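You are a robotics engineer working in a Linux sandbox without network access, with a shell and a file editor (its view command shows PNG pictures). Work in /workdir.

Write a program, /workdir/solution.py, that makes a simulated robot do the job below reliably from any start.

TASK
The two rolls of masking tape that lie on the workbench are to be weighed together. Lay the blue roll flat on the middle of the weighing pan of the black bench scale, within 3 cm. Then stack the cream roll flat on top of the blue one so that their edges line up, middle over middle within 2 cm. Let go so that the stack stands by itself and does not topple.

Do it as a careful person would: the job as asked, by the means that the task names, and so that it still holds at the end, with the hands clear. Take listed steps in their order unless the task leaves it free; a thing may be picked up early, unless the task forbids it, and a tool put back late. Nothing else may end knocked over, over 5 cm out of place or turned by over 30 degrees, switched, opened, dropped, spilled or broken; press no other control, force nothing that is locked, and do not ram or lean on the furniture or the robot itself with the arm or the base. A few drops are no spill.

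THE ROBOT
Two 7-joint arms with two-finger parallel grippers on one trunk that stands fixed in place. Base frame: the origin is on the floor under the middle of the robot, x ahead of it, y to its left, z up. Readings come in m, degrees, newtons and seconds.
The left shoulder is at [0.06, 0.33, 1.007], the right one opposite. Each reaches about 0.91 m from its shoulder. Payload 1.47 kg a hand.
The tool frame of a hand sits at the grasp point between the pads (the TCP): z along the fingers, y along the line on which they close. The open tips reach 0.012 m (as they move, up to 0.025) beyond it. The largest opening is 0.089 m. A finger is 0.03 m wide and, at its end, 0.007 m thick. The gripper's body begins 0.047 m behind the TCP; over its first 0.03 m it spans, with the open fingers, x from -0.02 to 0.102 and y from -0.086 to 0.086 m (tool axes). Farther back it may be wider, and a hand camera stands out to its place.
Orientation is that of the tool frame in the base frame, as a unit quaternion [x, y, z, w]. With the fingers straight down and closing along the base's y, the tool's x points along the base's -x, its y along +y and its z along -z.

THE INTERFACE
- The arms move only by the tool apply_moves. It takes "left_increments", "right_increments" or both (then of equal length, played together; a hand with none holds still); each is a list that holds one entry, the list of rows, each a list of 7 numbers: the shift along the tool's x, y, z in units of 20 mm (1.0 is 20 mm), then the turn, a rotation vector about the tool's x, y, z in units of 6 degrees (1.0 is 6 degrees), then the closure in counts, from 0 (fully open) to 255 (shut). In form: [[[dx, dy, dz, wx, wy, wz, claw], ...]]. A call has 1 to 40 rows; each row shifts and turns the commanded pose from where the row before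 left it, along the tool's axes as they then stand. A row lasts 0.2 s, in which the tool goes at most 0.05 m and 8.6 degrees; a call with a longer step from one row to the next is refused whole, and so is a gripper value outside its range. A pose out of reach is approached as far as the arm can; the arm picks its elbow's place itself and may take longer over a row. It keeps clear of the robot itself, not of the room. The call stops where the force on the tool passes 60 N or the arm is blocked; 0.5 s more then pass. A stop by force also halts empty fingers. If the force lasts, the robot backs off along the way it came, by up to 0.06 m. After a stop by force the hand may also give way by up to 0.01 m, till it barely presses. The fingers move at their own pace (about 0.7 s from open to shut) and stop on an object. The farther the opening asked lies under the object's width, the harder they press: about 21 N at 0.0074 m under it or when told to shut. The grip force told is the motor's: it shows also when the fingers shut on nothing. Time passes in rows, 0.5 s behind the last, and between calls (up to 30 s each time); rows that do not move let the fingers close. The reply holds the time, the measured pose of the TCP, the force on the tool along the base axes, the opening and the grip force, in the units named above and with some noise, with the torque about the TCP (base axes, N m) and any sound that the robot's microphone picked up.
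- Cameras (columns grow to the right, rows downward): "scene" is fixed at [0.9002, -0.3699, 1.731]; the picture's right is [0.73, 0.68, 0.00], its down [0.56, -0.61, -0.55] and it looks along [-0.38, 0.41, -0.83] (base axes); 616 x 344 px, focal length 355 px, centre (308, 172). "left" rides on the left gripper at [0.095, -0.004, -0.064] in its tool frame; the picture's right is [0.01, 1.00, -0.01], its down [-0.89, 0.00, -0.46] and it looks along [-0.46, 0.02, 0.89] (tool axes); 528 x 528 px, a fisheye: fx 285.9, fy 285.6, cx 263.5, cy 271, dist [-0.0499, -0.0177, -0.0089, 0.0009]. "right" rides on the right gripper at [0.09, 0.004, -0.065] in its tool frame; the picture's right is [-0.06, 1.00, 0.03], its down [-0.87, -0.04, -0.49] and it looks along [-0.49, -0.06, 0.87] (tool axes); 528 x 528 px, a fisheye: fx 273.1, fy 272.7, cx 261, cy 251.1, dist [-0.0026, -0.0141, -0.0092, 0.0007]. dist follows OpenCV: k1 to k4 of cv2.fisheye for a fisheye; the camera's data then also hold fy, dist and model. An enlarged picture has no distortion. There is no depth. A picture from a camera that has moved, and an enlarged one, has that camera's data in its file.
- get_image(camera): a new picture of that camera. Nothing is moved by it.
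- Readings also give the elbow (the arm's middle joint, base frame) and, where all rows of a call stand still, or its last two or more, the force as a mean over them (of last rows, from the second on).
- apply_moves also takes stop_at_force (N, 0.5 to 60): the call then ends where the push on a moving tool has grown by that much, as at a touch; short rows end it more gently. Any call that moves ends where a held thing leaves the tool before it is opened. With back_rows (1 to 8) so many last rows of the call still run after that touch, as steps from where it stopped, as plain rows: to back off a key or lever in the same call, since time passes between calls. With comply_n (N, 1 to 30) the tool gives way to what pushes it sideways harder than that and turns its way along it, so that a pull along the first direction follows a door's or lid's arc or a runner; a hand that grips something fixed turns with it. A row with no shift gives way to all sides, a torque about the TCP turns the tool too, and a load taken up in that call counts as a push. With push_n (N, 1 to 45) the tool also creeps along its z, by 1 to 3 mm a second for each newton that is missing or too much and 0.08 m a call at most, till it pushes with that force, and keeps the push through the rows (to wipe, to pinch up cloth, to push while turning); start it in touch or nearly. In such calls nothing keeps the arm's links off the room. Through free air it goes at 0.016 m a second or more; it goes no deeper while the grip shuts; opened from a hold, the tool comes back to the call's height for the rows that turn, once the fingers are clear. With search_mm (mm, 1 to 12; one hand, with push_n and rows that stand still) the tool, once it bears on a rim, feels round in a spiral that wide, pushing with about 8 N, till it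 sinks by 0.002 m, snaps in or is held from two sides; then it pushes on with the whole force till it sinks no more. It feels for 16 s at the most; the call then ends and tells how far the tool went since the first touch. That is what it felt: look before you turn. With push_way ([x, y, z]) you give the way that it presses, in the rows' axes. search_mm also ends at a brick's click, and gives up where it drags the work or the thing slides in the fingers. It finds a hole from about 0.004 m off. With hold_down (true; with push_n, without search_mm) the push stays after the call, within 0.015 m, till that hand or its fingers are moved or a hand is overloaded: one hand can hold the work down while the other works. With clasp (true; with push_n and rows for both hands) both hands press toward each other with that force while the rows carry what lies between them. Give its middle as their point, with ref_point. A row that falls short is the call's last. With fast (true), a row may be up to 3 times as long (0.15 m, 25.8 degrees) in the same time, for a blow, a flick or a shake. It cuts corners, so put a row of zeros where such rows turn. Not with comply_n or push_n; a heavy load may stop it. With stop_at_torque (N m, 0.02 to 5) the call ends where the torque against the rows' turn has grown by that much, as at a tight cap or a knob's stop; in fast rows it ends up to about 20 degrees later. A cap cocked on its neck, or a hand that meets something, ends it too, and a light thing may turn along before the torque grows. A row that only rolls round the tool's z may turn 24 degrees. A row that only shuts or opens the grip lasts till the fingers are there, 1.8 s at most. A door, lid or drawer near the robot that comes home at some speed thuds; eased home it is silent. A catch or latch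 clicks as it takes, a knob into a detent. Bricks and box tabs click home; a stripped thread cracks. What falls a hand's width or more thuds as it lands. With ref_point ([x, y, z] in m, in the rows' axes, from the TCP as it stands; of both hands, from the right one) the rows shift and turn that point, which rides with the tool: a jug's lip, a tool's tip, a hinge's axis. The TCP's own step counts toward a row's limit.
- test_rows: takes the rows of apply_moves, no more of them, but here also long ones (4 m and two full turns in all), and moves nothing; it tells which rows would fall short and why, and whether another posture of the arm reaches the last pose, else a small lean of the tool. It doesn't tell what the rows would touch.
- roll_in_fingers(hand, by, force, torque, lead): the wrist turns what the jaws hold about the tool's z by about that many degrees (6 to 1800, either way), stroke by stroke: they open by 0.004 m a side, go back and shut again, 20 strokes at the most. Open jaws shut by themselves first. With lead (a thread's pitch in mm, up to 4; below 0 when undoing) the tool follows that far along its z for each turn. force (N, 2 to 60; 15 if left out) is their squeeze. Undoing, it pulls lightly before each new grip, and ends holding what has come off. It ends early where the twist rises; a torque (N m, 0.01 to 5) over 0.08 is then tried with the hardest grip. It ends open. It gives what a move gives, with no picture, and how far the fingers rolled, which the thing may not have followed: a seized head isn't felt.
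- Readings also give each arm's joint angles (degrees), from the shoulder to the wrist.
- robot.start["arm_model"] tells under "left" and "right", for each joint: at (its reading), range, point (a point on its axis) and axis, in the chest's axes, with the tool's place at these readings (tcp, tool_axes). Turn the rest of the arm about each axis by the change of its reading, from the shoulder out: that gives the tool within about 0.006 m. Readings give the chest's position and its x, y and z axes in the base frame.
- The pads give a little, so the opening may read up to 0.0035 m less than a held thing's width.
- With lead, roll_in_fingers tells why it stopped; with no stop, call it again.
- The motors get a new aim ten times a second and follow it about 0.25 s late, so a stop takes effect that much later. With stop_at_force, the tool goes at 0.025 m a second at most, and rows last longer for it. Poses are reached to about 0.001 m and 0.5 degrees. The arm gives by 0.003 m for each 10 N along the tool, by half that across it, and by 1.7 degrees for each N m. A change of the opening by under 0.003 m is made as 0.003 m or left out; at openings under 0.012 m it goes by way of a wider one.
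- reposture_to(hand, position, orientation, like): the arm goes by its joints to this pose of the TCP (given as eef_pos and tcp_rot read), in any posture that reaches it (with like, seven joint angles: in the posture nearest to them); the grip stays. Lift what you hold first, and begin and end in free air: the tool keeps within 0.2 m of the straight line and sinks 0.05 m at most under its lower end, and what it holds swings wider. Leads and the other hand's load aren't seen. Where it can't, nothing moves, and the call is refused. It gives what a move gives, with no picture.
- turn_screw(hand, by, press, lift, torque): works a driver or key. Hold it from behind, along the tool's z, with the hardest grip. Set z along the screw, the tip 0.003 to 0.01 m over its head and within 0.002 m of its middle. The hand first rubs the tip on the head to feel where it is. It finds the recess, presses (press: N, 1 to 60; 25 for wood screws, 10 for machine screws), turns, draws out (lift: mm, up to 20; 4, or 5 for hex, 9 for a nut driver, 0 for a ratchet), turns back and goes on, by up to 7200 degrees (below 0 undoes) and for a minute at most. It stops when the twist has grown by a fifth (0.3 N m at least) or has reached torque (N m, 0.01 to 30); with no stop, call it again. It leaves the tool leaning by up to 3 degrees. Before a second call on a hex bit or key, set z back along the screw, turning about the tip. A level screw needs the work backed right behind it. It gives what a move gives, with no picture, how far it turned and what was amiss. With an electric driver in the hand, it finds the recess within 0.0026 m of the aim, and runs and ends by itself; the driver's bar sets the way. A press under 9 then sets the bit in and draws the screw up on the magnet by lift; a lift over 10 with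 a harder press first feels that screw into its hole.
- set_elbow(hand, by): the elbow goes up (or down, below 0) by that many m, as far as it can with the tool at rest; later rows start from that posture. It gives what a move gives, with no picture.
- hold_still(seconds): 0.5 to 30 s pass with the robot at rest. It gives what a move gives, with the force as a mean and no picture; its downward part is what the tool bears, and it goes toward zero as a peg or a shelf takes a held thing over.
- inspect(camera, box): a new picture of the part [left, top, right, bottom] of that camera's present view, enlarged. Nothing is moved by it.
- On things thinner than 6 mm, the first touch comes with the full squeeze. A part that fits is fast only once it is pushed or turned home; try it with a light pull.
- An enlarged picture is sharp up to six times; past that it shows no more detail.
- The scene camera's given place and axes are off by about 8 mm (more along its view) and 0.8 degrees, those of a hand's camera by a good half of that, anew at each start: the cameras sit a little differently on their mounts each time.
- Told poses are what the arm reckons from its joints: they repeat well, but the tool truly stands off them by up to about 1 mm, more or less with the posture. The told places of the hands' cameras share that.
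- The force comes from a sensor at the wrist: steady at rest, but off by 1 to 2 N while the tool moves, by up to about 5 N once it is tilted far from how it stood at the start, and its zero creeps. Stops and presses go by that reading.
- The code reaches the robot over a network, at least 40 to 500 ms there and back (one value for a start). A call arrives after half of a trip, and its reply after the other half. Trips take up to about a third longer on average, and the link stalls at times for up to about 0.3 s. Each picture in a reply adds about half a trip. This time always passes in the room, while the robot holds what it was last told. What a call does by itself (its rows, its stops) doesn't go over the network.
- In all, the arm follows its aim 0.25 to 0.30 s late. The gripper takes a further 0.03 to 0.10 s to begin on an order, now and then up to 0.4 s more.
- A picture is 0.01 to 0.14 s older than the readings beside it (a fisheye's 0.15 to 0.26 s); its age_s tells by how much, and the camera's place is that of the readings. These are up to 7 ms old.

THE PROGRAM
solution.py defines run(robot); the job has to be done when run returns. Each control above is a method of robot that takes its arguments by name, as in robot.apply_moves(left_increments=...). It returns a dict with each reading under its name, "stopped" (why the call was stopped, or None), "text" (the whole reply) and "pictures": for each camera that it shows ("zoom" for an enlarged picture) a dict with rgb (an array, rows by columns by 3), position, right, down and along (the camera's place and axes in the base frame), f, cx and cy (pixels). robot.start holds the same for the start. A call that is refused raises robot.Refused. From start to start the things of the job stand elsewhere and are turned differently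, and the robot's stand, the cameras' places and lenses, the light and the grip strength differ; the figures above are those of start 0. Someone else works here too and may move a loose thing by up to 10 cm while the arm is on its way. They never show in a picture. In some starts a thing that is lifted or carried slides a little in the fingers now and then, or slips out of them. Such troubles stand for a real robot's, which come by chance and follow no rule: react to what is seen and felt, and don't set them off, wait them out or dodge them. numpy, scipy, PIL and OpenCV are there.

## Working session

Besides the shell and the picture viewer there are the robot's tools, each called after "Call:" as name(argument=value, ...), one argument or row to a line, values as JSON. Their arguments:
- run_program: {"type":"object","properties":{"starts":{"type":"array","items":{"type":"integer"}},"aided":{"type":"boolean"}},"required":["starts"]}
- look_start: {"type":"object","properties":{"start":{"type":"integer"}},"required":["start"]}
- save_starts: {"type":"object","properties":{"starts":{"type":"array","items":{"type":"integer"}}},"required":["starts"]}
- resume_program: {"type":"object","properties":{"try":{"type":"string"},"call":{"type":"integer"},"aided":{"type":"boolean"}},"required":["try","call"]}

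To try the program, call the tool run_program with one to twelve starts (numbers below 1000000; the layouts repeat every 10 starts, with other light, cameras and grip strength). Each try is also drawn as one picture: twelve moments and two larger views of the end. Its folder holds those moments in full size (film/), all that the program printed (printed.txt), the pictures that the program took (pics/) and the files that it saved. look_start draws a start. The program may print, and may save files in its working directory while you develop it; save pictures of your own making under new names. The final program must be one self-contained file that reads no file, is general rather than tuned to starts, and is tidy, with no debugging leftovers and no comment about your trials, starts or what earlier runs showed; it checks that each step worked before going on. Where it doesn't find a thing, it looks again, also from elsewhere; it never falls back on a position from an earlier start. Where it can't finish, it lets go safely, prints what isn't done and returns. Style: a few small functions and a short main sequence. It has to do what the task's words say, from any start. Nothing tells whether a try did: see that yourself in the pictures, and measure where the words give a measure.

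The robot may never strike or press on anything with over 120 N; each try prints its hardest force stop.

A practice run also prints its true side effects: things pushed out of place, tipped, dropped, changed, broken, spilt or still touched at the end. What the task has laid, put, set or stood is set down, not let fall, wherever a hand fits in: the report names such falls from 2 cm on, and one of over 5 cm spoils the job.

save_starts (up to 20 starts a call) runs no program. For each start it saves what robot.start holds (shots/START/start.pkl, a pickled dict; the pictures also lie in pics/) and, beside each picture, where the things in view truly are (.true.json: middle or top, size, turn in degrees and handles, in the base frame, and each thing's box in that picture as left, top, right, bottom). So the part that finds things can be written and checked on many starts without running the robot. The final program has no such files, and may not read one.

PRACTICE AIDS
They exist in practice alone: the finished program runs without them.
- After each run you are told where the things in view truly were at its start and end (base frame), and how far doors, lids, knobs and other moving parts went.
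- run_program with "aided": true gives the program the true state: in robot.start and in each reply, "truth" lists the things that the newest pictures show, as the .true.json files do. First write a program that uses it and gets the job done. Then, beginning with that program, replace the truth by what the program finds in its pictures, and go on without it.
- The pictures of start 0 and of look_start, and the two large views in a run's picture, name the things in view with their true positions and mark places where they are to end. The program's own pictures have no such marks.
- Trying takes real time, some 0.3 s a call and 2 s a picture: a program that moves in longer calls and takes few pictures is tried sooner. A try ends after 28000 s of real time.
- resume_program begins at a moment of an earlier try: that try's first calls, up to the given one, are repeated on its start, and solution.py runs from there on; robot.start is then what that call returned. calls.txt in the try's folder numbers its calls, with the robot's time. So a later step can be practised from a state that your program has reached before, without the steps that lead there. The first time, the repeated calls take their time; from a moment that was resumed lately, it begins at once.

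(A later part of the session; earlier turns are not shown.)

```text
left go [0.623 0.18  1.033] -> [0.6222 0.1795 1.0335] None [0.1, -0.1, -0.8] 0.0216 27.7 [20.6, 21.0, -7.2, 78.9, 2.5, 79.8, -101.9] 123.5 []
  shot held [([0.668, 0.158, 0.972], 0, 167.0), ([0.667, 0.159, 1.019], 1, -31.0)] [0.669 0.157 0.958]
left go [0.623 0.18  1.004] -> [0.6233 0.1797 1.0134] stopped in row 10 (left hand): the force on the tool changed by as much as was asked; the commanded pose now lies on the row's line, as far along as the tool got [0.0, -0.3, 0.1] 0.0216 27.6 [20.2, 21.7, -6.8, 81.2, 2.7, 77.5, -102.7] 126.3 []
left go [0.623 0.18  1.013] -> [0.6233 0.1796 1.0133] None [-0.1, -0.1, 0.1] 0.0536 0.0 [20.2, 21.7, -6.8, 81.2, 2.7, 77.5, -102.6] 127.7 []
left go [0.623 0.18  1.063] -> [0.6231 0.1786 1.0635] None [0.1, -0.3, 0.2] 0.054 0.0 [19.7, 22.6, -6.4, 71.6, 2.6, 86.0, -102.4] 129.0 []
left go [0.575 0.192 1.144] -> [0.575  0.1922 1.1431] None [0.2, -0.2, 0.1] 0.054 0.0 [19.6, 14.7, -6.0, 69.3, 1.6, 96.1, -101.9] 130.5 []
  shot placed [([0.668, 0.158, 0.972], 0, 167.0), ([0.668, 0.159, 0.999], 0, -32.0)] [0.669 0.157 0.958]
left both [0.3  0.48 1.28] [0.2997 0.48   1.281 ] None [9.8, -25.0, -23.7, 83.1, -11.3, 119.8, -147.3] [-0.016, 0.3649, 1.2931]
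  shot end [([0.668, 0.158, 0.972], 0, 167.0), ([0.668, 0.159, 0.999], 0, -32.0)] [0.669 0.157 0.958]
left both [0.4  0.13 1.28] [0.3996 0.1294 1.2783] None [29.7, -0.6, 1.2, 63.6, -0.4, 117.2, -149.2] [0.1018, 0.305, 1.301]
right both [ 0.4  -0.13  1.28] [ 0.4002 -0.1288  1.2794] None [29.0, -0.4, 1.5, 63.1, 0.1, 117.4, -149.4] [0.1038, -0.304, 1.2998]
  shot end [([0.668, 0.158, 0.972], 0, 167.0), ([0.668, 0.159, 0.999], 0, -32.0)] [0.669 0.157 0.958]
  shot end [([0.668, 0.158, 0.972], 0, 167.0), ([0.668, 0.159, 0.999], 0, -32.0)] [0.669 0.157 0.958]
left both [0.47 0.22 1.28] [0.4697 0.2197 1.28  ] None [20.3, 6.8, -6.3, 54.1, 0.9, 119.1, -165.9] [0.1431, 0.305, 1.292]
right both [ 0.47 -0.22  1.28] [ 0.4702 -0.2212  1.2799] None [19.6, 7.1, -5.9, 53.5, 1.0, 119.5, -165.6] [0.1451, -0.305, 1.2911]
  shot end [([0.668, 0.158, 0.972], 0, 167.0), ([0.668, 0.159, 0.999], 0, -32.0)] [0.669 0.157 0.958]
  shot end [([0.668, 0.158, 0.972], 0, 167.0), ([0.668, 0.159, 0.999], 0, -32.0)] [0.669 0.157 0.958]

start 9: the program ran to its end; ended at 80 s after 59 calls; force stops 0; side effects: none; picture: runs/003_start9/film.png
truly, at the start (base frame, m): masking tape middle [0.549, -0.199, 0.821], turned -89.0 degrees; bench scale pan top [0.495, 0.197, 0.826], turned -81.0 degrees; masking tape middle [0.437, 0.021, 0.821], turned 130.0 degrees; bench scale middle [0.479, 0.195, 0.817], turned -81.0 degrees; bench scale tare button middle [0.408, 0.132, 0.827], slid to -0.0 (shut 0.0, open 0.002); small solvent dish middle [0.795, 0.334, 0.821], turned -104.0 degrees; lid middle [0.605, -0.43, 1.001], turned -17.0 degrees; metal bottle cap middle [0.816, 0.097, 0.816], turned -84.0 degrees; black can grip middle [0.855, 0.22, 0.815], turned -85.0 degrees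; yellow spout middle [0.784, 0.012, 0.814], turned -119.0 degrees; motor oil bottle middle [0.605, -0.43, 0.908], turned -17.0 degrees; acetone bottle middle [0.873, 0.286, 0.851], turned -62.0 degrees
truly, at the end (base frame, m): masking tape middle [0.495, 0.196, 0.837], turned -109.0 degrees; bench scale pan top [0.495, 0.197, 0.826], turned -81.0 degrees; masking tape middle [0.497, 0.197, 0.861], turned 155.0 degrees; lid middle [0.605, -0.43, 1.001], turned -17.0 degrees
truly, parts that move: bench scale tare button slides from 0 (shut) to 2 (open) mm: -0 at the start, -0 to -0 on the way, -0 at the end; bud box lid turns from 0 (shut) to 115 (open) degrees: -0 at the start, -0 to -0 on the way, -0 at the end
, 49.6, -147.1] 60.3 []
  shot held [([0.495, 0.196, 0.837], 0, -109.0), ([0.462, 0.05, 0.866], 0, 155.0)] [0.495 0.197 0.826]
left go [0.454 0.092 0.897] -> [0.4552 0.0925 0.8966] None [0.1, 0.0, -0.8] 0.0191 28.2 [83.3, 5.5, -53.3, 125.2, 5.9, 51.7, -145.6] 61.6 []
left go [0.489 0.238 0.897] -> [0.4886 0.2377 0.8963] None [0.3, 0.3, -0.4] 0.0191 27.5 [71.8, -1.3, -59.5, 130.1, -1.3, 50.8, -159.0] 63.7 []
  shot held [([0.495, 0.196, 0.837], 0, -109.0), ([0.496, 0.197, 0.88], 0, 155.0)] [0.495 0.197 0.826]
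left go [0.489 0.238 0.867] -> [0.4895 0.2379 0.8774] stopped in row 8 (left hand): the force on the tool changed by as much as was asked; the commanded pose now lies on the row's line, as far along as the tool got [0.1, 0.5, 0.3] 0.0191 27.6 [71.1, 2.0, -59.3, 131.7, 2.7, 47.0, -162.1] 66.4 []
left go [0.49  0.238 0.877] -> [0.4895 0.2379 0.8774] None [-0.2, 0.3, 0.0] 0.0544 0.1 [71.1, 2.0, -59.3, 131.7, 2.7, 47.0, -162.1] 67.9 []
left go [0.49  0.238 0.927] -> [0.4891 0.2383 0.9276] None [0.3, -0.2, 0.2] 0.0544 0.1 [70.4, -6.5, -57.2, 127.7, -6.3, 55.7, -155.2] 69.2 []
left go [0.441 0.253 1.008] -> [0.4414 0.2526 1.0074] None [0.3, 0.1, -0.4] 0.0544 0.0 [63.8, -25.5, -44.8, 127.2, -18.4, 71.9, -144.4] 70.6 []
  shot placed [([0.495, 0.196, 0.837], 0, -109.0), ([0.497, 0.197, 0.861], 0, 155.0)] [0.495 0.197 0.826]
left both [0.3  0.48 1.28] [0.3001 0.4785 1.2817] None [41.9, -33.7, -35.0, 81.6, -23.0, 124.9, -132.1] [-0.014, 0.4368, 1.275]
  shot end [([0.495, 0.196, 0.837], 0, -109.0), ([0.497, 0.197, 0.861], 0, 155.0)] [0.495 0.197 0.826]
left both [0.4  0.13 1.28] [0.4008 0.1291 1.2787] None [59.1, -0.3, -28.3, 63.0, -0.4, 117.4, -149.1] [0.104, 0.3042, 1.2999]
right both [ 0.4  -0.13  1.28] [ 0.3998 -0.1293  1.2793] None [79.8, -0.8, -48.2, 63.3, -0.9, 117.4, -148.8] [0.104, -0.3059, 1.3]
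  shot end [([0.495, 0.196, 0.837], 0, -109.0), ([0.497, 0.197, 0.861], 0, 155.0)] [0.495 0.197 0.826]
  shot end [([0.495, 0.196, 0.837], 0, -109.0), ([0.497, 0.197, 0.861], 0, 155.0)] [0.495 0.197 0.826]
left both [0.47 0.22 1.28] [0.4705 0.2206 1.2806] None [44.3, 8.9, -37.2, 52.8, 6.7, 120.0, -169.4] [0.144, 0.2921, 1.2899]
right both [ 0.47 -0.22  1.28] [ 0.4699 -0.2208  1.2796] None [60.2, 10.2, -57.4, 54.5, 10.2, 119.4, -171.7] [0.1379, -0.283, 1.2902]
  shot end [([0.495, 0.196, 0.837], 0, -109.0), ([0.497, 0.197, 0.861], 0, 155.0)] [0.495 0.197 0.826]
  shot end [([0.495, 0.196, 0.837], 0, -109.0), ([0.497, 0.197, 0.861], 0, 155.0)] [0.495 0.197 0.826]
```

```bash
cd /workdir; head -8 runs/003_start6/printed.txt | cut -c1-200; for s in 0 1 3 7 8; do echo == $s; grep -n 'shot [hlp]\|left the\|slip\|left.*tool.*opened' runs/003_start$s/printed.txt | cut -c1-260; done; python3 -c "
import pickle
for s in range(20):
    d=pickle.load(open(f'shots/{s}/start.pkl','rb')); print(s,d['left_joint angles'],d['right_joint angles'])"
```

```text
left both [0.388 0.355 1.28 ] [0.3879 0.355  1.2796] None [-41.0, -16.0, 25.7, 77.1, 7.7, 117.1, 167.3] [0.0481, 0.29, 1.3021]
right both [ 0.39  -0.025  1.28 ] [ 0.3904 -0.0246  1.2799] None [34.9, 15.8, 12.5, 41.4, -3.8, 123.1, -135.2] [0.1601, -0.2468, 1.2752]
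left both [0.4  0.13 1.28] [0.4018 0.1298 1.2809] None [-94.5, -40.4, 56.5, 57.2, 50.4, 135.5, 175.1] [0.1172, 0.1658, 1.249]
right both [ 0.4  -0.13  1.28] [ 0.4002 -0.1305  1.2798] None [24.1, -0.7, 6.4, 63.4, -0.2, 117.1, -149.7] [0.102, -0.3049, 1.3009]
  shot survey [([0.477, 0.111, 0.836], 0, -143.0), ([0.457, -0.071, 0.836], 0, -145.0)] [0.466 0.318 0.841]
  shot survey [([0.477, 0.111, 0.836], 0, -143.0), ([0.457, -0.071, 0.836], 0, -145.0)] [0.466 0.318 0.841]
left both [0.47 0.22 1.28] [0.4691 0.221  1.2798] None [-115.4, -35.2, 70.2, 49.9, 47.5, 132.6, 167.6] [0.1711, 0.2121, 1.2571]
right both [ 0.47 -0.22  1.28] [ 0.4697 -0.2201  1.2804] None [15.6, 7.7, -0.7, 52.6, 0.0, 120.2, -164.7] [0.1478, -0.306, 1.2901]
== 0
19:  shot hover [([0.605, 0.072, 0.941], 0, 4.0), ([0.687, -0.177, 0.941], 0, -134.0)] [0.663 0.248 0.947]
21:  shot low [([0.605, 0.072, 0.941], 0, 4.0), ([0.687, -0.177, 0.941], 0, -134.0)] [0.663 0.248 0.947]
26:  shot held [([0.603, 0.072, 0.986], 0, 1.0), ([0.687, -0.177, 0.941], 0, -134.0)] [0.663 0.248 0.947]
28:  shot held [([0.626, 0.102, 0.986], 0, 19.0), ([0.687, -0.177, 0.941], 0, -134.0)] [0.663 0.248 0.947]
31:  shot held [([0.662, 0.248, 0.986], 0, 19.0), ([0.687, -0.177, 0.941], 0, -134.0)] [0.663 0.248 0.947]
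36:  shot placed [([0.662, 0.247, 0.96], 0, 21.0), ([0.687, -0.177, 0.941], 0, -134.0)] [0.663 0.248 0.947]
39:  shot hover [([0.662, 0.247, 0.96], 0, 21.0), ([0.687, -0.177, 0.941], 0, -134.0)] [0.663 0.248 0.947]
41:  shot low [([0.662, 0.247, 0.96], 0, 21.0), ([0.687, -0.177, 0.941], 0, -134.0)] [0.663 0.248 0.947]
45:right go [ 0.642 -0.197  1.   ] -> [ 0.6419 -0.1971  1.    ] stopped in row 3 (right hand): the held thing left the tool; the commanded pose is now the measured one [-0.3, 0.0, 0.0] 0.0 16.0 [33.5, 26.7, -27.7, 79.0, 12.1, 77.1, -108.0] 55.1 []
46:  shot held [([0.662, 0.247, 0.96], 0, 21.0), ([0.685, -0.174, 0.941], 0, -133.0)] [0.663 0.248 0.947]
48:  shot lost [([0.662, 0.247, 0.96], 0, 21.0), ([0.685, -0.174, 0.941], 0, -133.0)] [0.663 0.248 0.947]
50:  shot hover [([0.662, 0.247, 0.96], 0, 21.0), ([0.685, -0.174, 0.941], 0, -133.0)] [0.663 0.248 0.947]
52:  shot low [([0.662, 0.247, 0.96], 0, 21.0), ([0.685, -0.174, 0.941], 0, -133.0)] [0.663 0.248 0.947]
57:  shot held [([0.662, 0.247, 0.96], 0, 21.0), ([0.684, -0.171, 0.986], 0, -130.0)] [0.663 0.248 0.947]
59:  shot held [([0.662, 0.247, 0.96], 0, 21.0), ([0.632, -0.14, 0.987], 1, -57.0)] [0.663 0.248 0.947]
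62:  shot held [([0.662, 0.247, 0.96], 0, 21.0), ([0.578, 0.0, 0.986], 0, -57.0)] [0.663 0.248 0.947]
67:  shot placed [([0.662, 0.247, 0.96], 0, 21.0), ([0.578, 0.0, 0.941], 0, -57.0)] [0.663 0.248 0.947]
70:  shot hover [([0.662, 0.247, 0.96], 0, 21.0), ([0.578, 0.0, 0.941], 0, -57.0)] [0.663 0.248 0.947]
72:  shot low [([0.662, 0.247, 0.96], 0, 21.0), ([0.637, 0.073, 0.941], 0, -62.0)] [0.663 0.248 0.947]
74:  shot hover [([0.662, 0.247, 0.96], 0, 21.0), ([0.637, 0.073, 0.941], 0, -62.0)] [0.663 0.248 0.947]
76:  shot low [([0.662, 0.247, 0.96], 0, 21.0), ([0.637, 0.073, 0.941], 0, -62.0)] [0.663 0.248 0.947]
81:  shot held [([0.662, 0.247, 0.96], 0, 21.0), ([0.636, 0.072, 0.983], 1, -63.0)] [0.663 0.248 0.947]
83:  shot held [([0.662, 0.247, 0.96], 0, 21.0), ([0.622, 0.101, 0.983], 0, -101.0)] [0.663 0.248 0.947]
86:  shot held [([0.662, 0.247, 0.96], 0, 21.0), ([0.661, 0.246, 1.004], 1, -102.0)] [0.663 0.248 0.947]
91:  shot placed [([0.663, 0.247, 0.96], 0, 21.0), ([0.662, 0.246, 0.987], 0, -102.0)] [0.663 0.248 0.947]
== 1
19:  shot hover [([0.733, -0.145, 0.942], 0, 9.0), ([0.588, -0.24, 0.942], 0, 154.0)] [0.678 0.137 0.948]
21:  shot low [([0.733, -0.145, 0.942], 0, 9.0), ([0.588, -0.24, 0.942], 0, 154.0)] [0.678 0.137 0.948]
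26:  shot held [([0.732, -0.146, 0.987], 0, 8.0), ([0.588, -0.24, 0.942], 0, 154.0)] [0.678 0.137 0.948]
28:  shot held [([0.688, -0.119, 0.988], 0, 75.0), ([0.588, -0.24, 0.942], 0, 154.0)] [0.678 0.137 0.948]
31:  shot held [([0.58, -0.061, 0.988], 0, 76.0), ([0.588, -0.24, 0.942], 0, 154.0)] [0.678 0.137 0.948]
36:  shot placed [([0.58, -0.061, 0.942], 0, 75.0), ([0.588, -0.24, 0.942], 0, 154.0)] [0.678 0.137 0.948]
39:  shot hover [([0.58, -0.061, 0.942], 0, 75.0), ([0.588, -0.24, 0.942], 0, 154.0)] [0.678 0.137 0.948]
41:  shot low [([0.58, -0.061, 0.942], 0, 75.0), ([0.588, -0.24, 0.942], 0, 154.0)] [0.678 0.137 0.948]
46:  shot held [([0.58, -0.061, 0.987], 0, 75.0), ([0.588, -0.24, 0.942], 0, 154.0)] [0.678 0.137 0.948]
48:  shot held [([0.613, 0.002, 0.987], 0, 95.0), ([0.588, -0.24, 0.942], 0, 154.0)] [0.678 0.137 0.948]
51:  shot held [([0.678, 0.137, 0.987], 0, 95.0), ([0.588, -0.24, 0.942], 0, 154.0)] [0.678 0.137 0.948]
56:  shot placed [([0.679, 0.137, 0.961], 0, 95.0), ([0.588, -0.24, 0.942], 0, 154.0)] [0.678 0.137 0.948]
59:  shot hover [([0.679, 0.137, 0.961], 0, 95.0), ([0.588, -0.24, 0.942], 0, 154.0)] [0.678 0.137 0.948]
61:  shot low [([0.679, 0.137, 0.961], 0, 95.0), ([0.588, -0.24, 0.942], 0, 154.0)] [0.678 0.137 0.948]
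66:  shot held [([0.679, 0.137, 0.961], 0, 95.0), ([0.587, -0.241, 0.987], 0, 154.0)] [0.678 0.137 0.948]
68:  shot held [([0.679, 0.137, 0.961], 0, 95.0), ([0.573, -0.211, 0.988], 1, 172.0)] [0.678 0.137 0.948]
71:  shot held [([0.679, 0.137, 0.961], 0, 95.0), ([0.579, -0.061, 0.987], 0, 172.0)] [0.678 0.137 0.948]
76:  shot placed [([0.679, 0.137, 0.961], 0, 95.0), ([0.58, -0.061, 0.942], 0, 172.0)] [0.678 0.137 0.948]
79:  shot hover [([0.679, 0.137, 0.961], 0, 95.0), ([0.58, -0.061, 0.942], 0, 172.0)] [0.678 0.137 0.948]
81:  shot low [([0.679, 0.137, 0.961], 0, 95.0), ([0.58, -0.061, 0.942], 0, 172.0)] [0.678 0.137 0.948]
86:  shot held [([0.679, 0.137, 0.961], 0, 95.0), ([0.579, -0.061, 0.988], 0, 172.0)] [0.678 0.137 0.948]
88:  shot held [([0.679, 0.137, 0.961], 0, 95.0), ([0.614, 0.002, 0.987], 0, -169.0)] [0.678 0.137 0.948]
91:  shot held [([0.679, 0.137, 0.961], 0, 95.0), ([0.679, 0.137, 1.008], 0, -169.0)] [0.678 0.137 0.948]
96:  shot placed [([0.679, 0.137, 0.961], 0, 95.0), ([0.678, 0.137, 0.988], 0, -169.0)] [0.678 0.137 0.948]
== 3
19:  shot hover [([0.446, -0.12, 0.932], 0, 81.0), ([0.297, -0.066, 0.932], 0, -63.0)] [0.396 0.258 0.938]
21:  shot low [([0.462, -0.063, 0.932], 0, 82.0), ([0.297, -0.066, 0.932], 0, -63.0)] [0.396 0.258 0.938]
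23:  shot hover [([0.463, -0.06, 0.932], 0, 81.0), ([0.297, -0.066, 0.932], 0, -63.0)] [0.396 0.258 0.938]
25:  shot low [([0.463, -0.06, 0.932], 0, 81.0), ([0.297, -0.066, 0.932], 0, -63.0)] [0.396 0.258 0.938]
30:  shot held [([0.463, -0.06, 0.977], 0, 81.0), ([0.297, -0.066, 0.932], 0, -63.0)] [0.396 0.258 0.938]
32:  shot held [([0.438, 0.114, 0.978], 0, 113.0), ([0.297, -0.066, 0.932], 0, -63.0)] [0.396 0.258 0.938]
35:  shot held [([0.397, 0.259, 0.978], 0, 113.0), ([0.297, -0.066, 0.932], 0, -63.0)] [0.396 0.258 0.938]
40:  shot placed [([0.397, 0.259, 0.951], 0, 113.0), ([0.297, -0.066, 0.932], 0, -63.0)] [0.396 0.258 0.938]
43:  shot hover [([0.397, 0.259, 0.951], 0, 113.0), ([0.297, -0.066, 0.932], 0, -63.0)] [0.396 0.258 0.938]
45:  shot low [([0.397, 0.259, 0.951], 0, 113.0), ([0.297, -0.066, 0.932], 0, -63.0)] [0.396 0.258 0.938]
50:  shot held [([0.397, 0.259, 0.951], 0, 113.0), ([0.296, -0.065, 0.976], 0, -60.0)] [0.396 0.258 0.938]
51:left go [0.358 0.158 0.993] -> [0.3478 0.1019 0.9924] stopped in row 6 (left hand): the held thing left the tool; the commanded pose is now the measured one [-0.1, 0.0, 0.1] 0.0 17.5 [42.1, -20.8, -3.2, 133.5, -1.3, 67.2, -141.6] 55.7 []
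52:  shot held [([0.397, 0.259, 0.951], 0, 113.0), ([0.338, 0.011, 0.932], 0, -37.0)] [0.396 0.258 0.938]
54:  shot lost [([0.397, 0.259, 0.951], 0, 113.0), ([0.338, 0.011, 0.932], 0, -37.0)] [0.396 0.258 0.938]
56:  shot hover [([0.397, 0.259, 0.951], 0, 113.0), ([0.338, 0.011, 0.932], 0, -37.0)] [0.396 0.258 0.938]
58:  shot low [([0.397, 0.259, 0.951], 0, 113.0), ([0.338, 0.011, 0.932], 0, -37.0)] [0.396 0.258 0.938]
63:  shot held [([0.397, 0.259, 0.951], 0, 113.0), ([0.338, 0.012, 0.977], 0, -37.0)] [0.396 0.258 0.938]
65:  shot held [([0.397, 0.259, 0.951], 0, 113.0), ([0.38, 0.11, 0.977], 0, 0.0)] [0.396 0.258 0.938]
68:  shot held [([0.397, 0.259, 0.951], 0, 113.0), ([0.397, 0.26, 0.997], 0, 0.0)] [0.396 0.258 0.938]
73:  shot placed [([0.398, 0.258, 0.951], 0, 113.0), ([0.397, 0.259, 0.977], 0, 0.0)] [0.396 0.258 0.938]
== 7
19:  shot hover [([0.33, -0.239, 0.845], 0, 102.0), ([0.455, -0.087, 0.845], 0, -80.0)] [0.408 0.203 0.85 ]
21:  shot low [([0.318, -0.326, 0.845], 0, 102.0), ([0.455, -0.087, 0.845], 0, -80.0)] [0.408 0.203 0.85 ]
23:  shot hover [([0.318, -0.326, 0.845], 0, 102.0), ([0.455, -0.087, 0.845], 0, -80.0)] [0.408 0.203 0.85 ]
25:  shot low [([0.318, -0.326, 0.845], 0, 102.0), ([0.455, -0.087, 0.845], 0, -80.0)] [0.408 0.203 0.85 ]
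30:  shot held [([0.318, -0.325, 0.89], 0, 102.0), ([0.455, -0.087, 0.845], 0, -80.0)] [0.408 0.203 0.85 ]
32:  shot held [([0.381, 0.056, 0.888], 0, 96.0), ([0.455, -0.087, 0.845], 0, -80.0)] [0.408 0.203 0.85 ]
35:  shot held [([0.408, 0.204, 0.888], 0, 96.0), ([0.455, -0.087, 0.845], 0, -80.0)] [0.408 0.203 0.85 ]
40:  shot placed [([0.409, 0.203, 0.862], 0, 96.0), ([0.455, -0.087, 0.845], 0, -80.0)] [0.408 0.203 0.85 ]
43:  shot hover [([0.409, 0.203, 0.862], 0, 96.0), ([0.455, -0.087, 0.845], 0, -80.0)] [0.408 0.203 0.85 ]
45:  shot low [([0.409, 0.203, 0.862], 0, 96.0), ([0.455, -0.087, 0.845], 0, -80.0)] [0.408 0.203 0.85 ]
50:  shot held [([0.409, 0.203, 0.862], 0, 96.0), ([0.455, -0.087, 0.891], 0, -80.0)] [0.408 0.203 0.85 ]
52:  shot held [([0.409, 0.203, 0.862], 0, 96.0), ([0.442, 0.058, 0.89], 0, -54.0)] [0.408 0.203 0.85 ]
55:  shot held [([0.409, 0.203, 0.862], 0, 96.0), ([0.409, 0.203, 0.906], 1, -54.0)] [0.408 0.203 0.85 ]
60:  shot placed [([0.409, 0.203, 0.862], 0, 96.0), ([0.41, 0.203, 0.886], 0, -54.0)] [0.408 0.203 0.85 ]
== 8
19:  shot hover [([0.729, -0.137, 0.952], 0, 84.0), ([0.578, -0.258, 0.952], 0, -72.0)] [0.669 0.157 0.958]
21:  shot low [([0.696, -0.098, 0.952], 0, 83.0), ([0.578, -0.258, 0.952], 0, -72.0)] [0.669 0.157 0.958]
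23:  shot hover [([0.696, -0.098, 0.952], 0, 83.0), ([0.578, -0.258, 0.952], 0, -72.0)] [0.669 0.157 0.958]
25:  shot low [([0.696, -0.098, 0.952], 0, 83.0), ([0.578, -0.258, 0.952], 0, -72.0)] [0.669 0.157 0.958]
30:  shot held [([0.696, -0.099, 0.998], 0, 83.0), ([0.578, -0.258, 0.952], 0, -72.0)] [0.669 0.157 0.958]
32:  shot held [([0.651, -0.074, 0.998], 1, 147.0), ([0.578, -0.258, 0.952], 0, -72.0)] [0.669 0.157 0.958]
35:  shot held [([0.58, -0.041, 0.997], 1, 147.0), ([0.578, -0.258, 0.952], 0, -72.0)] [0.669 0.157 0.958]
40:  shot placed [([0.58, -0.041, 0.952], 0, 147.0), ([0.578, -0.258, 0.952], 0, -72.0)] [0.669 0.157 0.958]
43:  shot hover [([0.58, -0.041, 0.952], 0, 147.0), ([0.578, -0.258, 0.952], 0, -72.0)] [0.669 0.157 0.958]
45:  shot low [([0.58, -0.041, 0.952], 0, 147.0), ([0.578, -0.258, 0.952], 0, -72.0)] [0.669 0.157 0.958]
50:  shot held [([0.579, -0.039, 0.997], 0, 147.0), ([0.578, -0.258, 0.952], 0, -72.0)] [0.669 0.157 0.958]
52:  shot held [([0.609, 0.02, 0.996], 0, 167.0), ([0.578, -0.258, 0.952], 0, -72.0)] [0.669 0.157 0.958]
55:  shot held [([0.668, 0.158, 0.997], 0, 167.0), ([0.578, -0.258, 0.952], 0, -72.0)] [0.669 0.157 0.958]
60:  shot placed [([0.668, 0.158, 0.972], 0, 167.0), ([0.578, -0.258, 0.952], 0, -72.0)] [0.669 0.157 0.958]
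63:  shot hover [([0.668, 0.158, 0.972], 0, 167.0), ([0.578, -0.258, 0.952], 0, -72.0)] [0.669 0.157 0.958]
65:  shot low [([0.668, 0.158, 0.972], 0, 167.0), ([0.578, -0.258, 0.952], 0, -72.0)] [0.669 0.157 0.958]
70:  shot held [([0.668, 0.158, 0.972], 0, 167.0), ([0.578, -0.259, 0.997], 0, -72.0)] [0.669 0.157 0.958]
72:  shot held [([0.668, 0.158, 0.972], 0, 167.0), ([0.566, -0.189, 0.997], 0, -51.0)] [0.669 0.157 0.958]
75:  shot held [([0.668, 0.158, 0.972], 0, 167.0), ([0.58, -0.04, 0.997], 0, -51.0)] [0.669 0.157 0.958]
80:  shot placed [([0.668, 0.158, 0.972], 0, 167.0), ([0.581, -0.04, 0.952], 0, -51.0)] [0.669 0.157 0.958]
83:  shot hover [([0.668, 0.158, 0.972], 0, 167.0), ([0.581, -0.04, 0.952], 0, -51.0)] [0.669 0.157 0.958]
85:  shot low [([0.668, 0.158, 0.972], 0, 167.0), ([0.581, -0.04, 0.952], 0, -51.0)] [0.669 0.157 0.958]
90:  shot held [([0.668, 0.158, 0.972], 0, 167.0), ([0.581, -0.039, 0.997], 0, -51.0)] [0.669 0.157 0.958]
92:  shot held [([0.668, 0.158, 0.972], 0, 167.0), ([0.61, 0.02, 0.998], 0, -32.0)] [0.669 0.157 0.958]
95:  shot held [([0.668, 0.158, 0.972], 0, 167.0), ([0.667, 0.159, 1.019], 1, -31.0)] [0.669 0.157 0.958]
100:  shot placed [([0.668, 0.158, 0.972], 0, 167.0), ([0.668, 0.159, 0.999], 0, -32.0)] [0.669 0.157 0.958]
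0 [69.8, -34.6, -28.1, 115.8, -15.5, 95.3, -135.3] [59.5, -15.9, -20.5, 91.3, -5.6, 103.8, -141.3]
1 [46.9, -10.9, -10.3, 84.1, -2.1, 106.6, -143.8] [62.4, -40.7, -23.3, 117.6, -15.1, 100.3, -138.5]
2 [51.9, -37.9, -27.5, 118.3, -16.6, 96.2, -152.3] [28.8, 7.6, 10.2, 83.8, -1.3, 88.6, -141.1]
3 [55.0, -25.1, -18.0, 107.5, -7.6, 96.5, -142.2] [81.2, -38.6, -50.2, 100.3, -29.7, 104.6, -150.2]
4 [51.0, -33.5, -16.9, 115.5, -9.3, 96.8, -144.2] [47.7, -10.5, -10.7, 83.8, -2.2, 106.5, -143.3]
5 [33.3, -2.2, 10.1, 91.4, 0.5, 90.8, -136.4] [60.3, -49.1, -31.3, 121.5, -23.7, 102.0, -146.5]
6 [-38.3, -33.3, 25.7, 129.8, 14.0, 81.1, 161.4] [32.0, -5.8, 10.1, 106.0, 1.2, 79.8, -138.1]
7 [50.7, -18.5, -12.9, 113.7, -4.3, 84.4, -141.2] [61.0, -26.7, -22.3, 113.8, -9.8, 91.1, -139.3]
8 [57.0, -14.2, -18.4, 88.9, -4.6, 104.5, -142.1] [67.8, -22.0, -26.2, 93.1, -10.0, 106.5, -139.5]
9 [70.4, -16.6, -52.1, 119.1, -13.8, 71.7, -156.1] [57.0, -22.9, -19.0, 116.3, -7.3, 85.5, -140.1]
10 [51.4, -24.6, -15.3, 109.7, -6.3, 94.1, -143.2] [52.8, -13.9, -15.5, 87.0, -3.9, 106.4, -143.3]
11 [47.3, -15.2, -11.3, 90.8, -3.0, 104.1, -144.4] [64.1, -28.2, -24.0, 108.1, -11.2, 97.9, -138.9]
12 [-61.9, -38.3, 44.5, 124.7, 25.9, 85.2, 153.6] [40.2, 0.6, 5.6, 90.1, -0.1, 89.2, -134.2]
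13 [52.4, -25.8, -16.4, 111.1, -7.0, 93.8, -142.8] [66.0, -52.7, -31.9, 118.1, -26.2, 108.0, -143.3]
14 [60.1, -23.2, -21.0, 105.2, -8.3, 96.6, -140.4] [-32.8, -10.7, -5.9, 91.9, -1.1, 98.7, 141.2]
15 [38.3, -1.6, 3.9, 82.9, 0.1, 98.7, -137.8] [65.2, -44.5, -22.9, 112.2, -16.6, 109.5, -137.3]
16 [84.0, -59.3, -37.5, 118.5, -34.1, 110.9, -130.9] [27.1, -5.0, 3.0, 112.6, 0.3, 72.4, -150.0]
17 [53.8, -18.2, -15.6, 118.8, -4.9, 78.8, -140.0] [63.3, -37.1, -35.2, 122.3, -20.3, 89.5, -145.8]
18 [42.3, -13.0, -6.3, 91.1, -1.5, 101.8, -144.2] [65.4, -39.7, -24.4, 113.6, -15.6, 103.0, -137.3]
19 [44.5, -22.7, -9.8, 115.2, -3.8, 87.1, -144.3] [89.4, -40.4, -50.2, 119.3, -29.9, 89.4, -132.6]
```

```bash
cd /workdir; ls runs/003_start0; cat > v0.py <<'E'
import numpy as np, cv2, pickle, time
from scipy import ndimage as ndi
def project(pic,pts):
    d=(pts-pic['position'])@np.array([pic['right'],pic['down'],pic['along']]).T
    r=np.hypot(d[...,0],d[...,1])+1e-9
    th=np.arctan2(r,d[...,2])
    if 'dist' in pic:
        k=pic['dist']; t2=np.minimum(th,1.3)**2; rad=th*(1+t2*(k[0]+t2*(k[1]+t2*(k[2]+t2*k[3]))))
    else: rad=np.tan(np.minimum(th,1.4))
    return np.stack([pic['cx']+pic['f']*rad*d[...,0]/r,pic['cy']+pic.get('fy',pic['f'])*rad*d[...,1]/r],-1)
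def grid(x0,x1,y0,y1,z,res):
    X,Y=np.meshgrid(np.arange(x0,x1,res),np.arange(y0,y1,res),indexing='ij')
    return np.stack([X,Y,np.full_like(X,z)],-1)
def sample(pic,img,pts):
    return cv2.remap(img,project(pic,pts).astype(np.float32),None,cv2.INTER_LINEAR,borderValue=(np.nan,)*4)
def load(s,run='003'): return pickle.load(open(f'runs/{run}_start{s}/log.pkl','rb'))
def ztrue(log): return min(t['foot_top_z'][0] for e in log[:6] for t in e['truth'] if t['name']=='masking tape')
E
python3 - <<'E'
from v0 import *
rows=[]
for s in (0,2,5,7):
    log=load(s); z=ztrue(log)
    g=grid(0.1,0.95,-0.65,0.65,z,0.002)
    o=[sample(e['pic'],e['pic']['rgb'].astype(np.float32),g) for e in log[:6]]
    rows.append(np.hstack([o[2],o[4],np.nanmedian(o,0)]))
im=np.nan_to_num(np.vstack(rows)); im=255*(im/255)**0.7
cv2.imwrite('pics/a.png',im[...,::-1])
E
```

```text
calls.txt
film
film.png
log.pkl
pics
printed.txt
solution.py[ WARN:0@1.212] global loadsave.cpp:1063 imwrite_ Unsupported depth image for selected encoder is fallbacked to CV_8U.
```

View /workdir/pics/a.png

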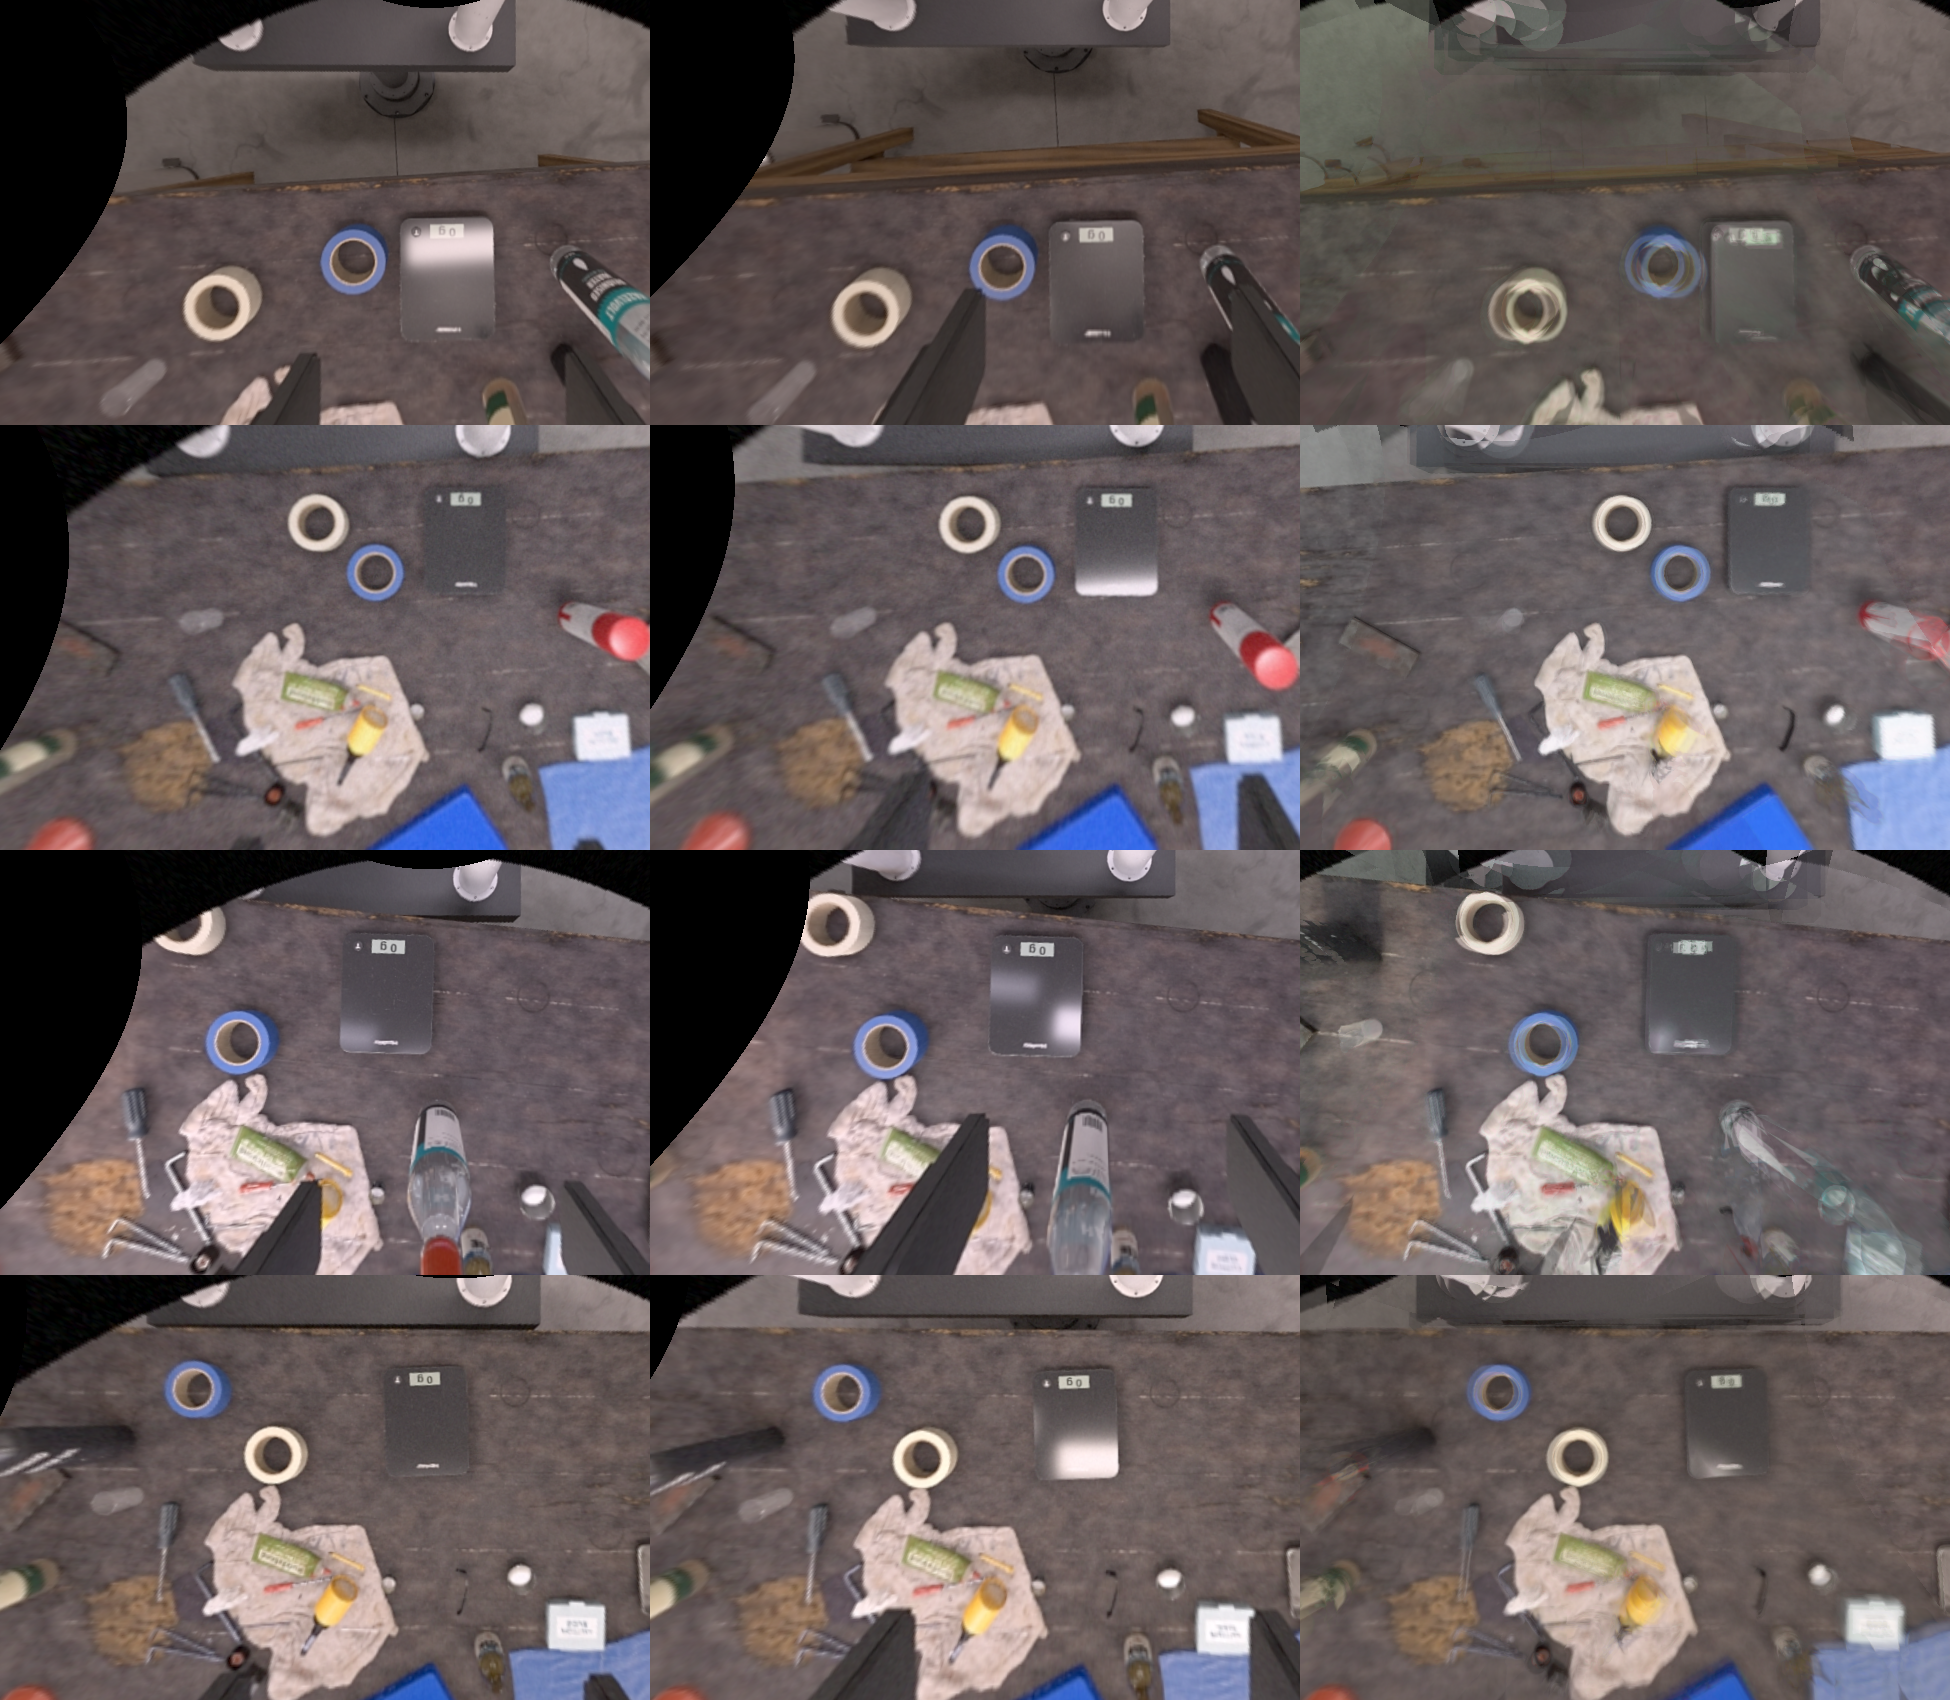

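```bash
cd /workdir; cat >> v0.py <<'E'
from scipy.spatial.transform import Rotation as Rot
import itertools
def prep(e):
    pic=dict(e['pic'])
    img=np.log(pic['rgb'].astype(np.float32)+8)
    if 'dist' in pic:
        h,w=img.shape[:2]
        u,v=np.meshgrid((np.arange(w)-pic['cx'])/pic['f'],(np.arange(h)-pic['cy'])/pic['fy'])
        r=np.hypot(u,v)+1e-9
        t=np.linspace(0,1.3,200); k=pic['dist']
        th=np.interp(r,t*np.polyval([*k[::-1],1],t*t),t)
        rays=np.stack([np.sin(th)*u/r,np.sin(th)*v/r,np.cos(th)],-1)@np.array([pic['right'],pic['down'],pic['along']])
        p,q,wd=e['arms'][e['cam']]; M=Rot.from_quat(q).as_matrix()
        o=(pic['position']-p)@M; d=rays@M
        hid=np.zeros((h,w),bool)
        for x in (-0.02,0,0.02):
            a=o+d*((x-o[0])/np.minimum(d[...,:1],-1e-6))
            y=np.abs(a[...,1])-wd/2
            hid|=(a[...,2]<0.03-0.12*wd)&(y>-0.008)&(y<0.022)
            hid|=(a[...,2]<-0.02)&(y>-0.008)
        hid|=d[...,2]<0.42
        dark=ndi.binary_dilation(ndi.binary_opening(pic['rgb'].max(-1)<8,iterations=3)&(r>0.85),iterations=8)
        img[hid|dark]=np.nan
    pic['log']=img
    return pic
def blur(a,s): return cv2.GaussianBlur(a,(0,0),s)
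def texture(pic,g,s1=1,s2=5):
    a=sample(pic,pic['log'][...,1],g); ok=np.isfinite(a).astype(np.float32); a=np.nan_to_num(a)
    d=(blur(a,s1)/(blur(ok,s1)+1e-6)-blur(a,s2)/(blur(ok,s2)+1e-6))*ok
    return d/np.sqrt(blur(d*d,s2)+1e-5)
def bench_height(pics):
    def agree(z):
        g=grid(0.2,0.9,-0.5,0.5,z,0.004)
        t=[texture(p,g,0.7,3) for p in pics]
        return sum((a*b).mean() for a,b in itertools.combinations(t,2))
    z=max(np.arange(0.7,1.1,0.008),key=agree)
    z=max(z+np.arange(-0.007,0.008,0.001),key=agree)
    return z,agree(z)
E
python3 - <<'E'
from v0 import *
rows=[]
for s in range(10):
    log=load(s); z=ztrue(log); t=time.time()
    out=[]
    for cam in ('left','right'):
        P=[prep(e) for e in log[:6] if e['cam']==cam]
        ze,sc=bench_height(P)
        print(s,cam,round(ze-z,4),round(sc,3),round(time.time()-t,2))
        g=grid(0.1,0.95,-0.65,0.65,ze,0.002)
        T=[texture(p,g) for p in P]
        n=np.sort([blur(a*b,6) for a,b in itertools.combinations(T,2)],0)
        if cam=='left': out.append(255*(np.nan_to_num(np.exp(sample(P[1],P[1]['log'],g))-8).clip(0)/255)**0.7)
        out.append(np.repeat(n[2][...,None].clip(0,1)*255,3,-1))
    if s in (0,4,5,7): rows.append(np.hstack(out))
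cv2.imwrite('pics/a.png',np.vstack(rows)[...,::-1].astype(np.uint8))
E
```

```text
0 left 0.007 0.845 0.48
0 right 0.004 0.754 1.04
1 left 0.002 0.637 0.47
1 right -0.003 0.776 0.98
2 left -0.001 1.397 0.44
2 right 0.004 1.901 0.94
3 left 0.012 1.455 0.46
3 right 0.004 1.413 1.01
4 left 0.001 0.753 0.47
4 right -0.007 0.74 0.97
5 left 0.001 1.275 0.45
5 right 0.01 1.237 0.96
6 left -0.003 1.687 0.45
6 right 0.006 1.742 0.98
7 left 0.008 1.588 0.47
7 right -0.004 1.662 0.99
8 left 0.002 0.779 0.47
8 right -0.003 0.731 1.02
9 left 0.013 1.374 0.46
9 right 0.009 1.294 0.98
```

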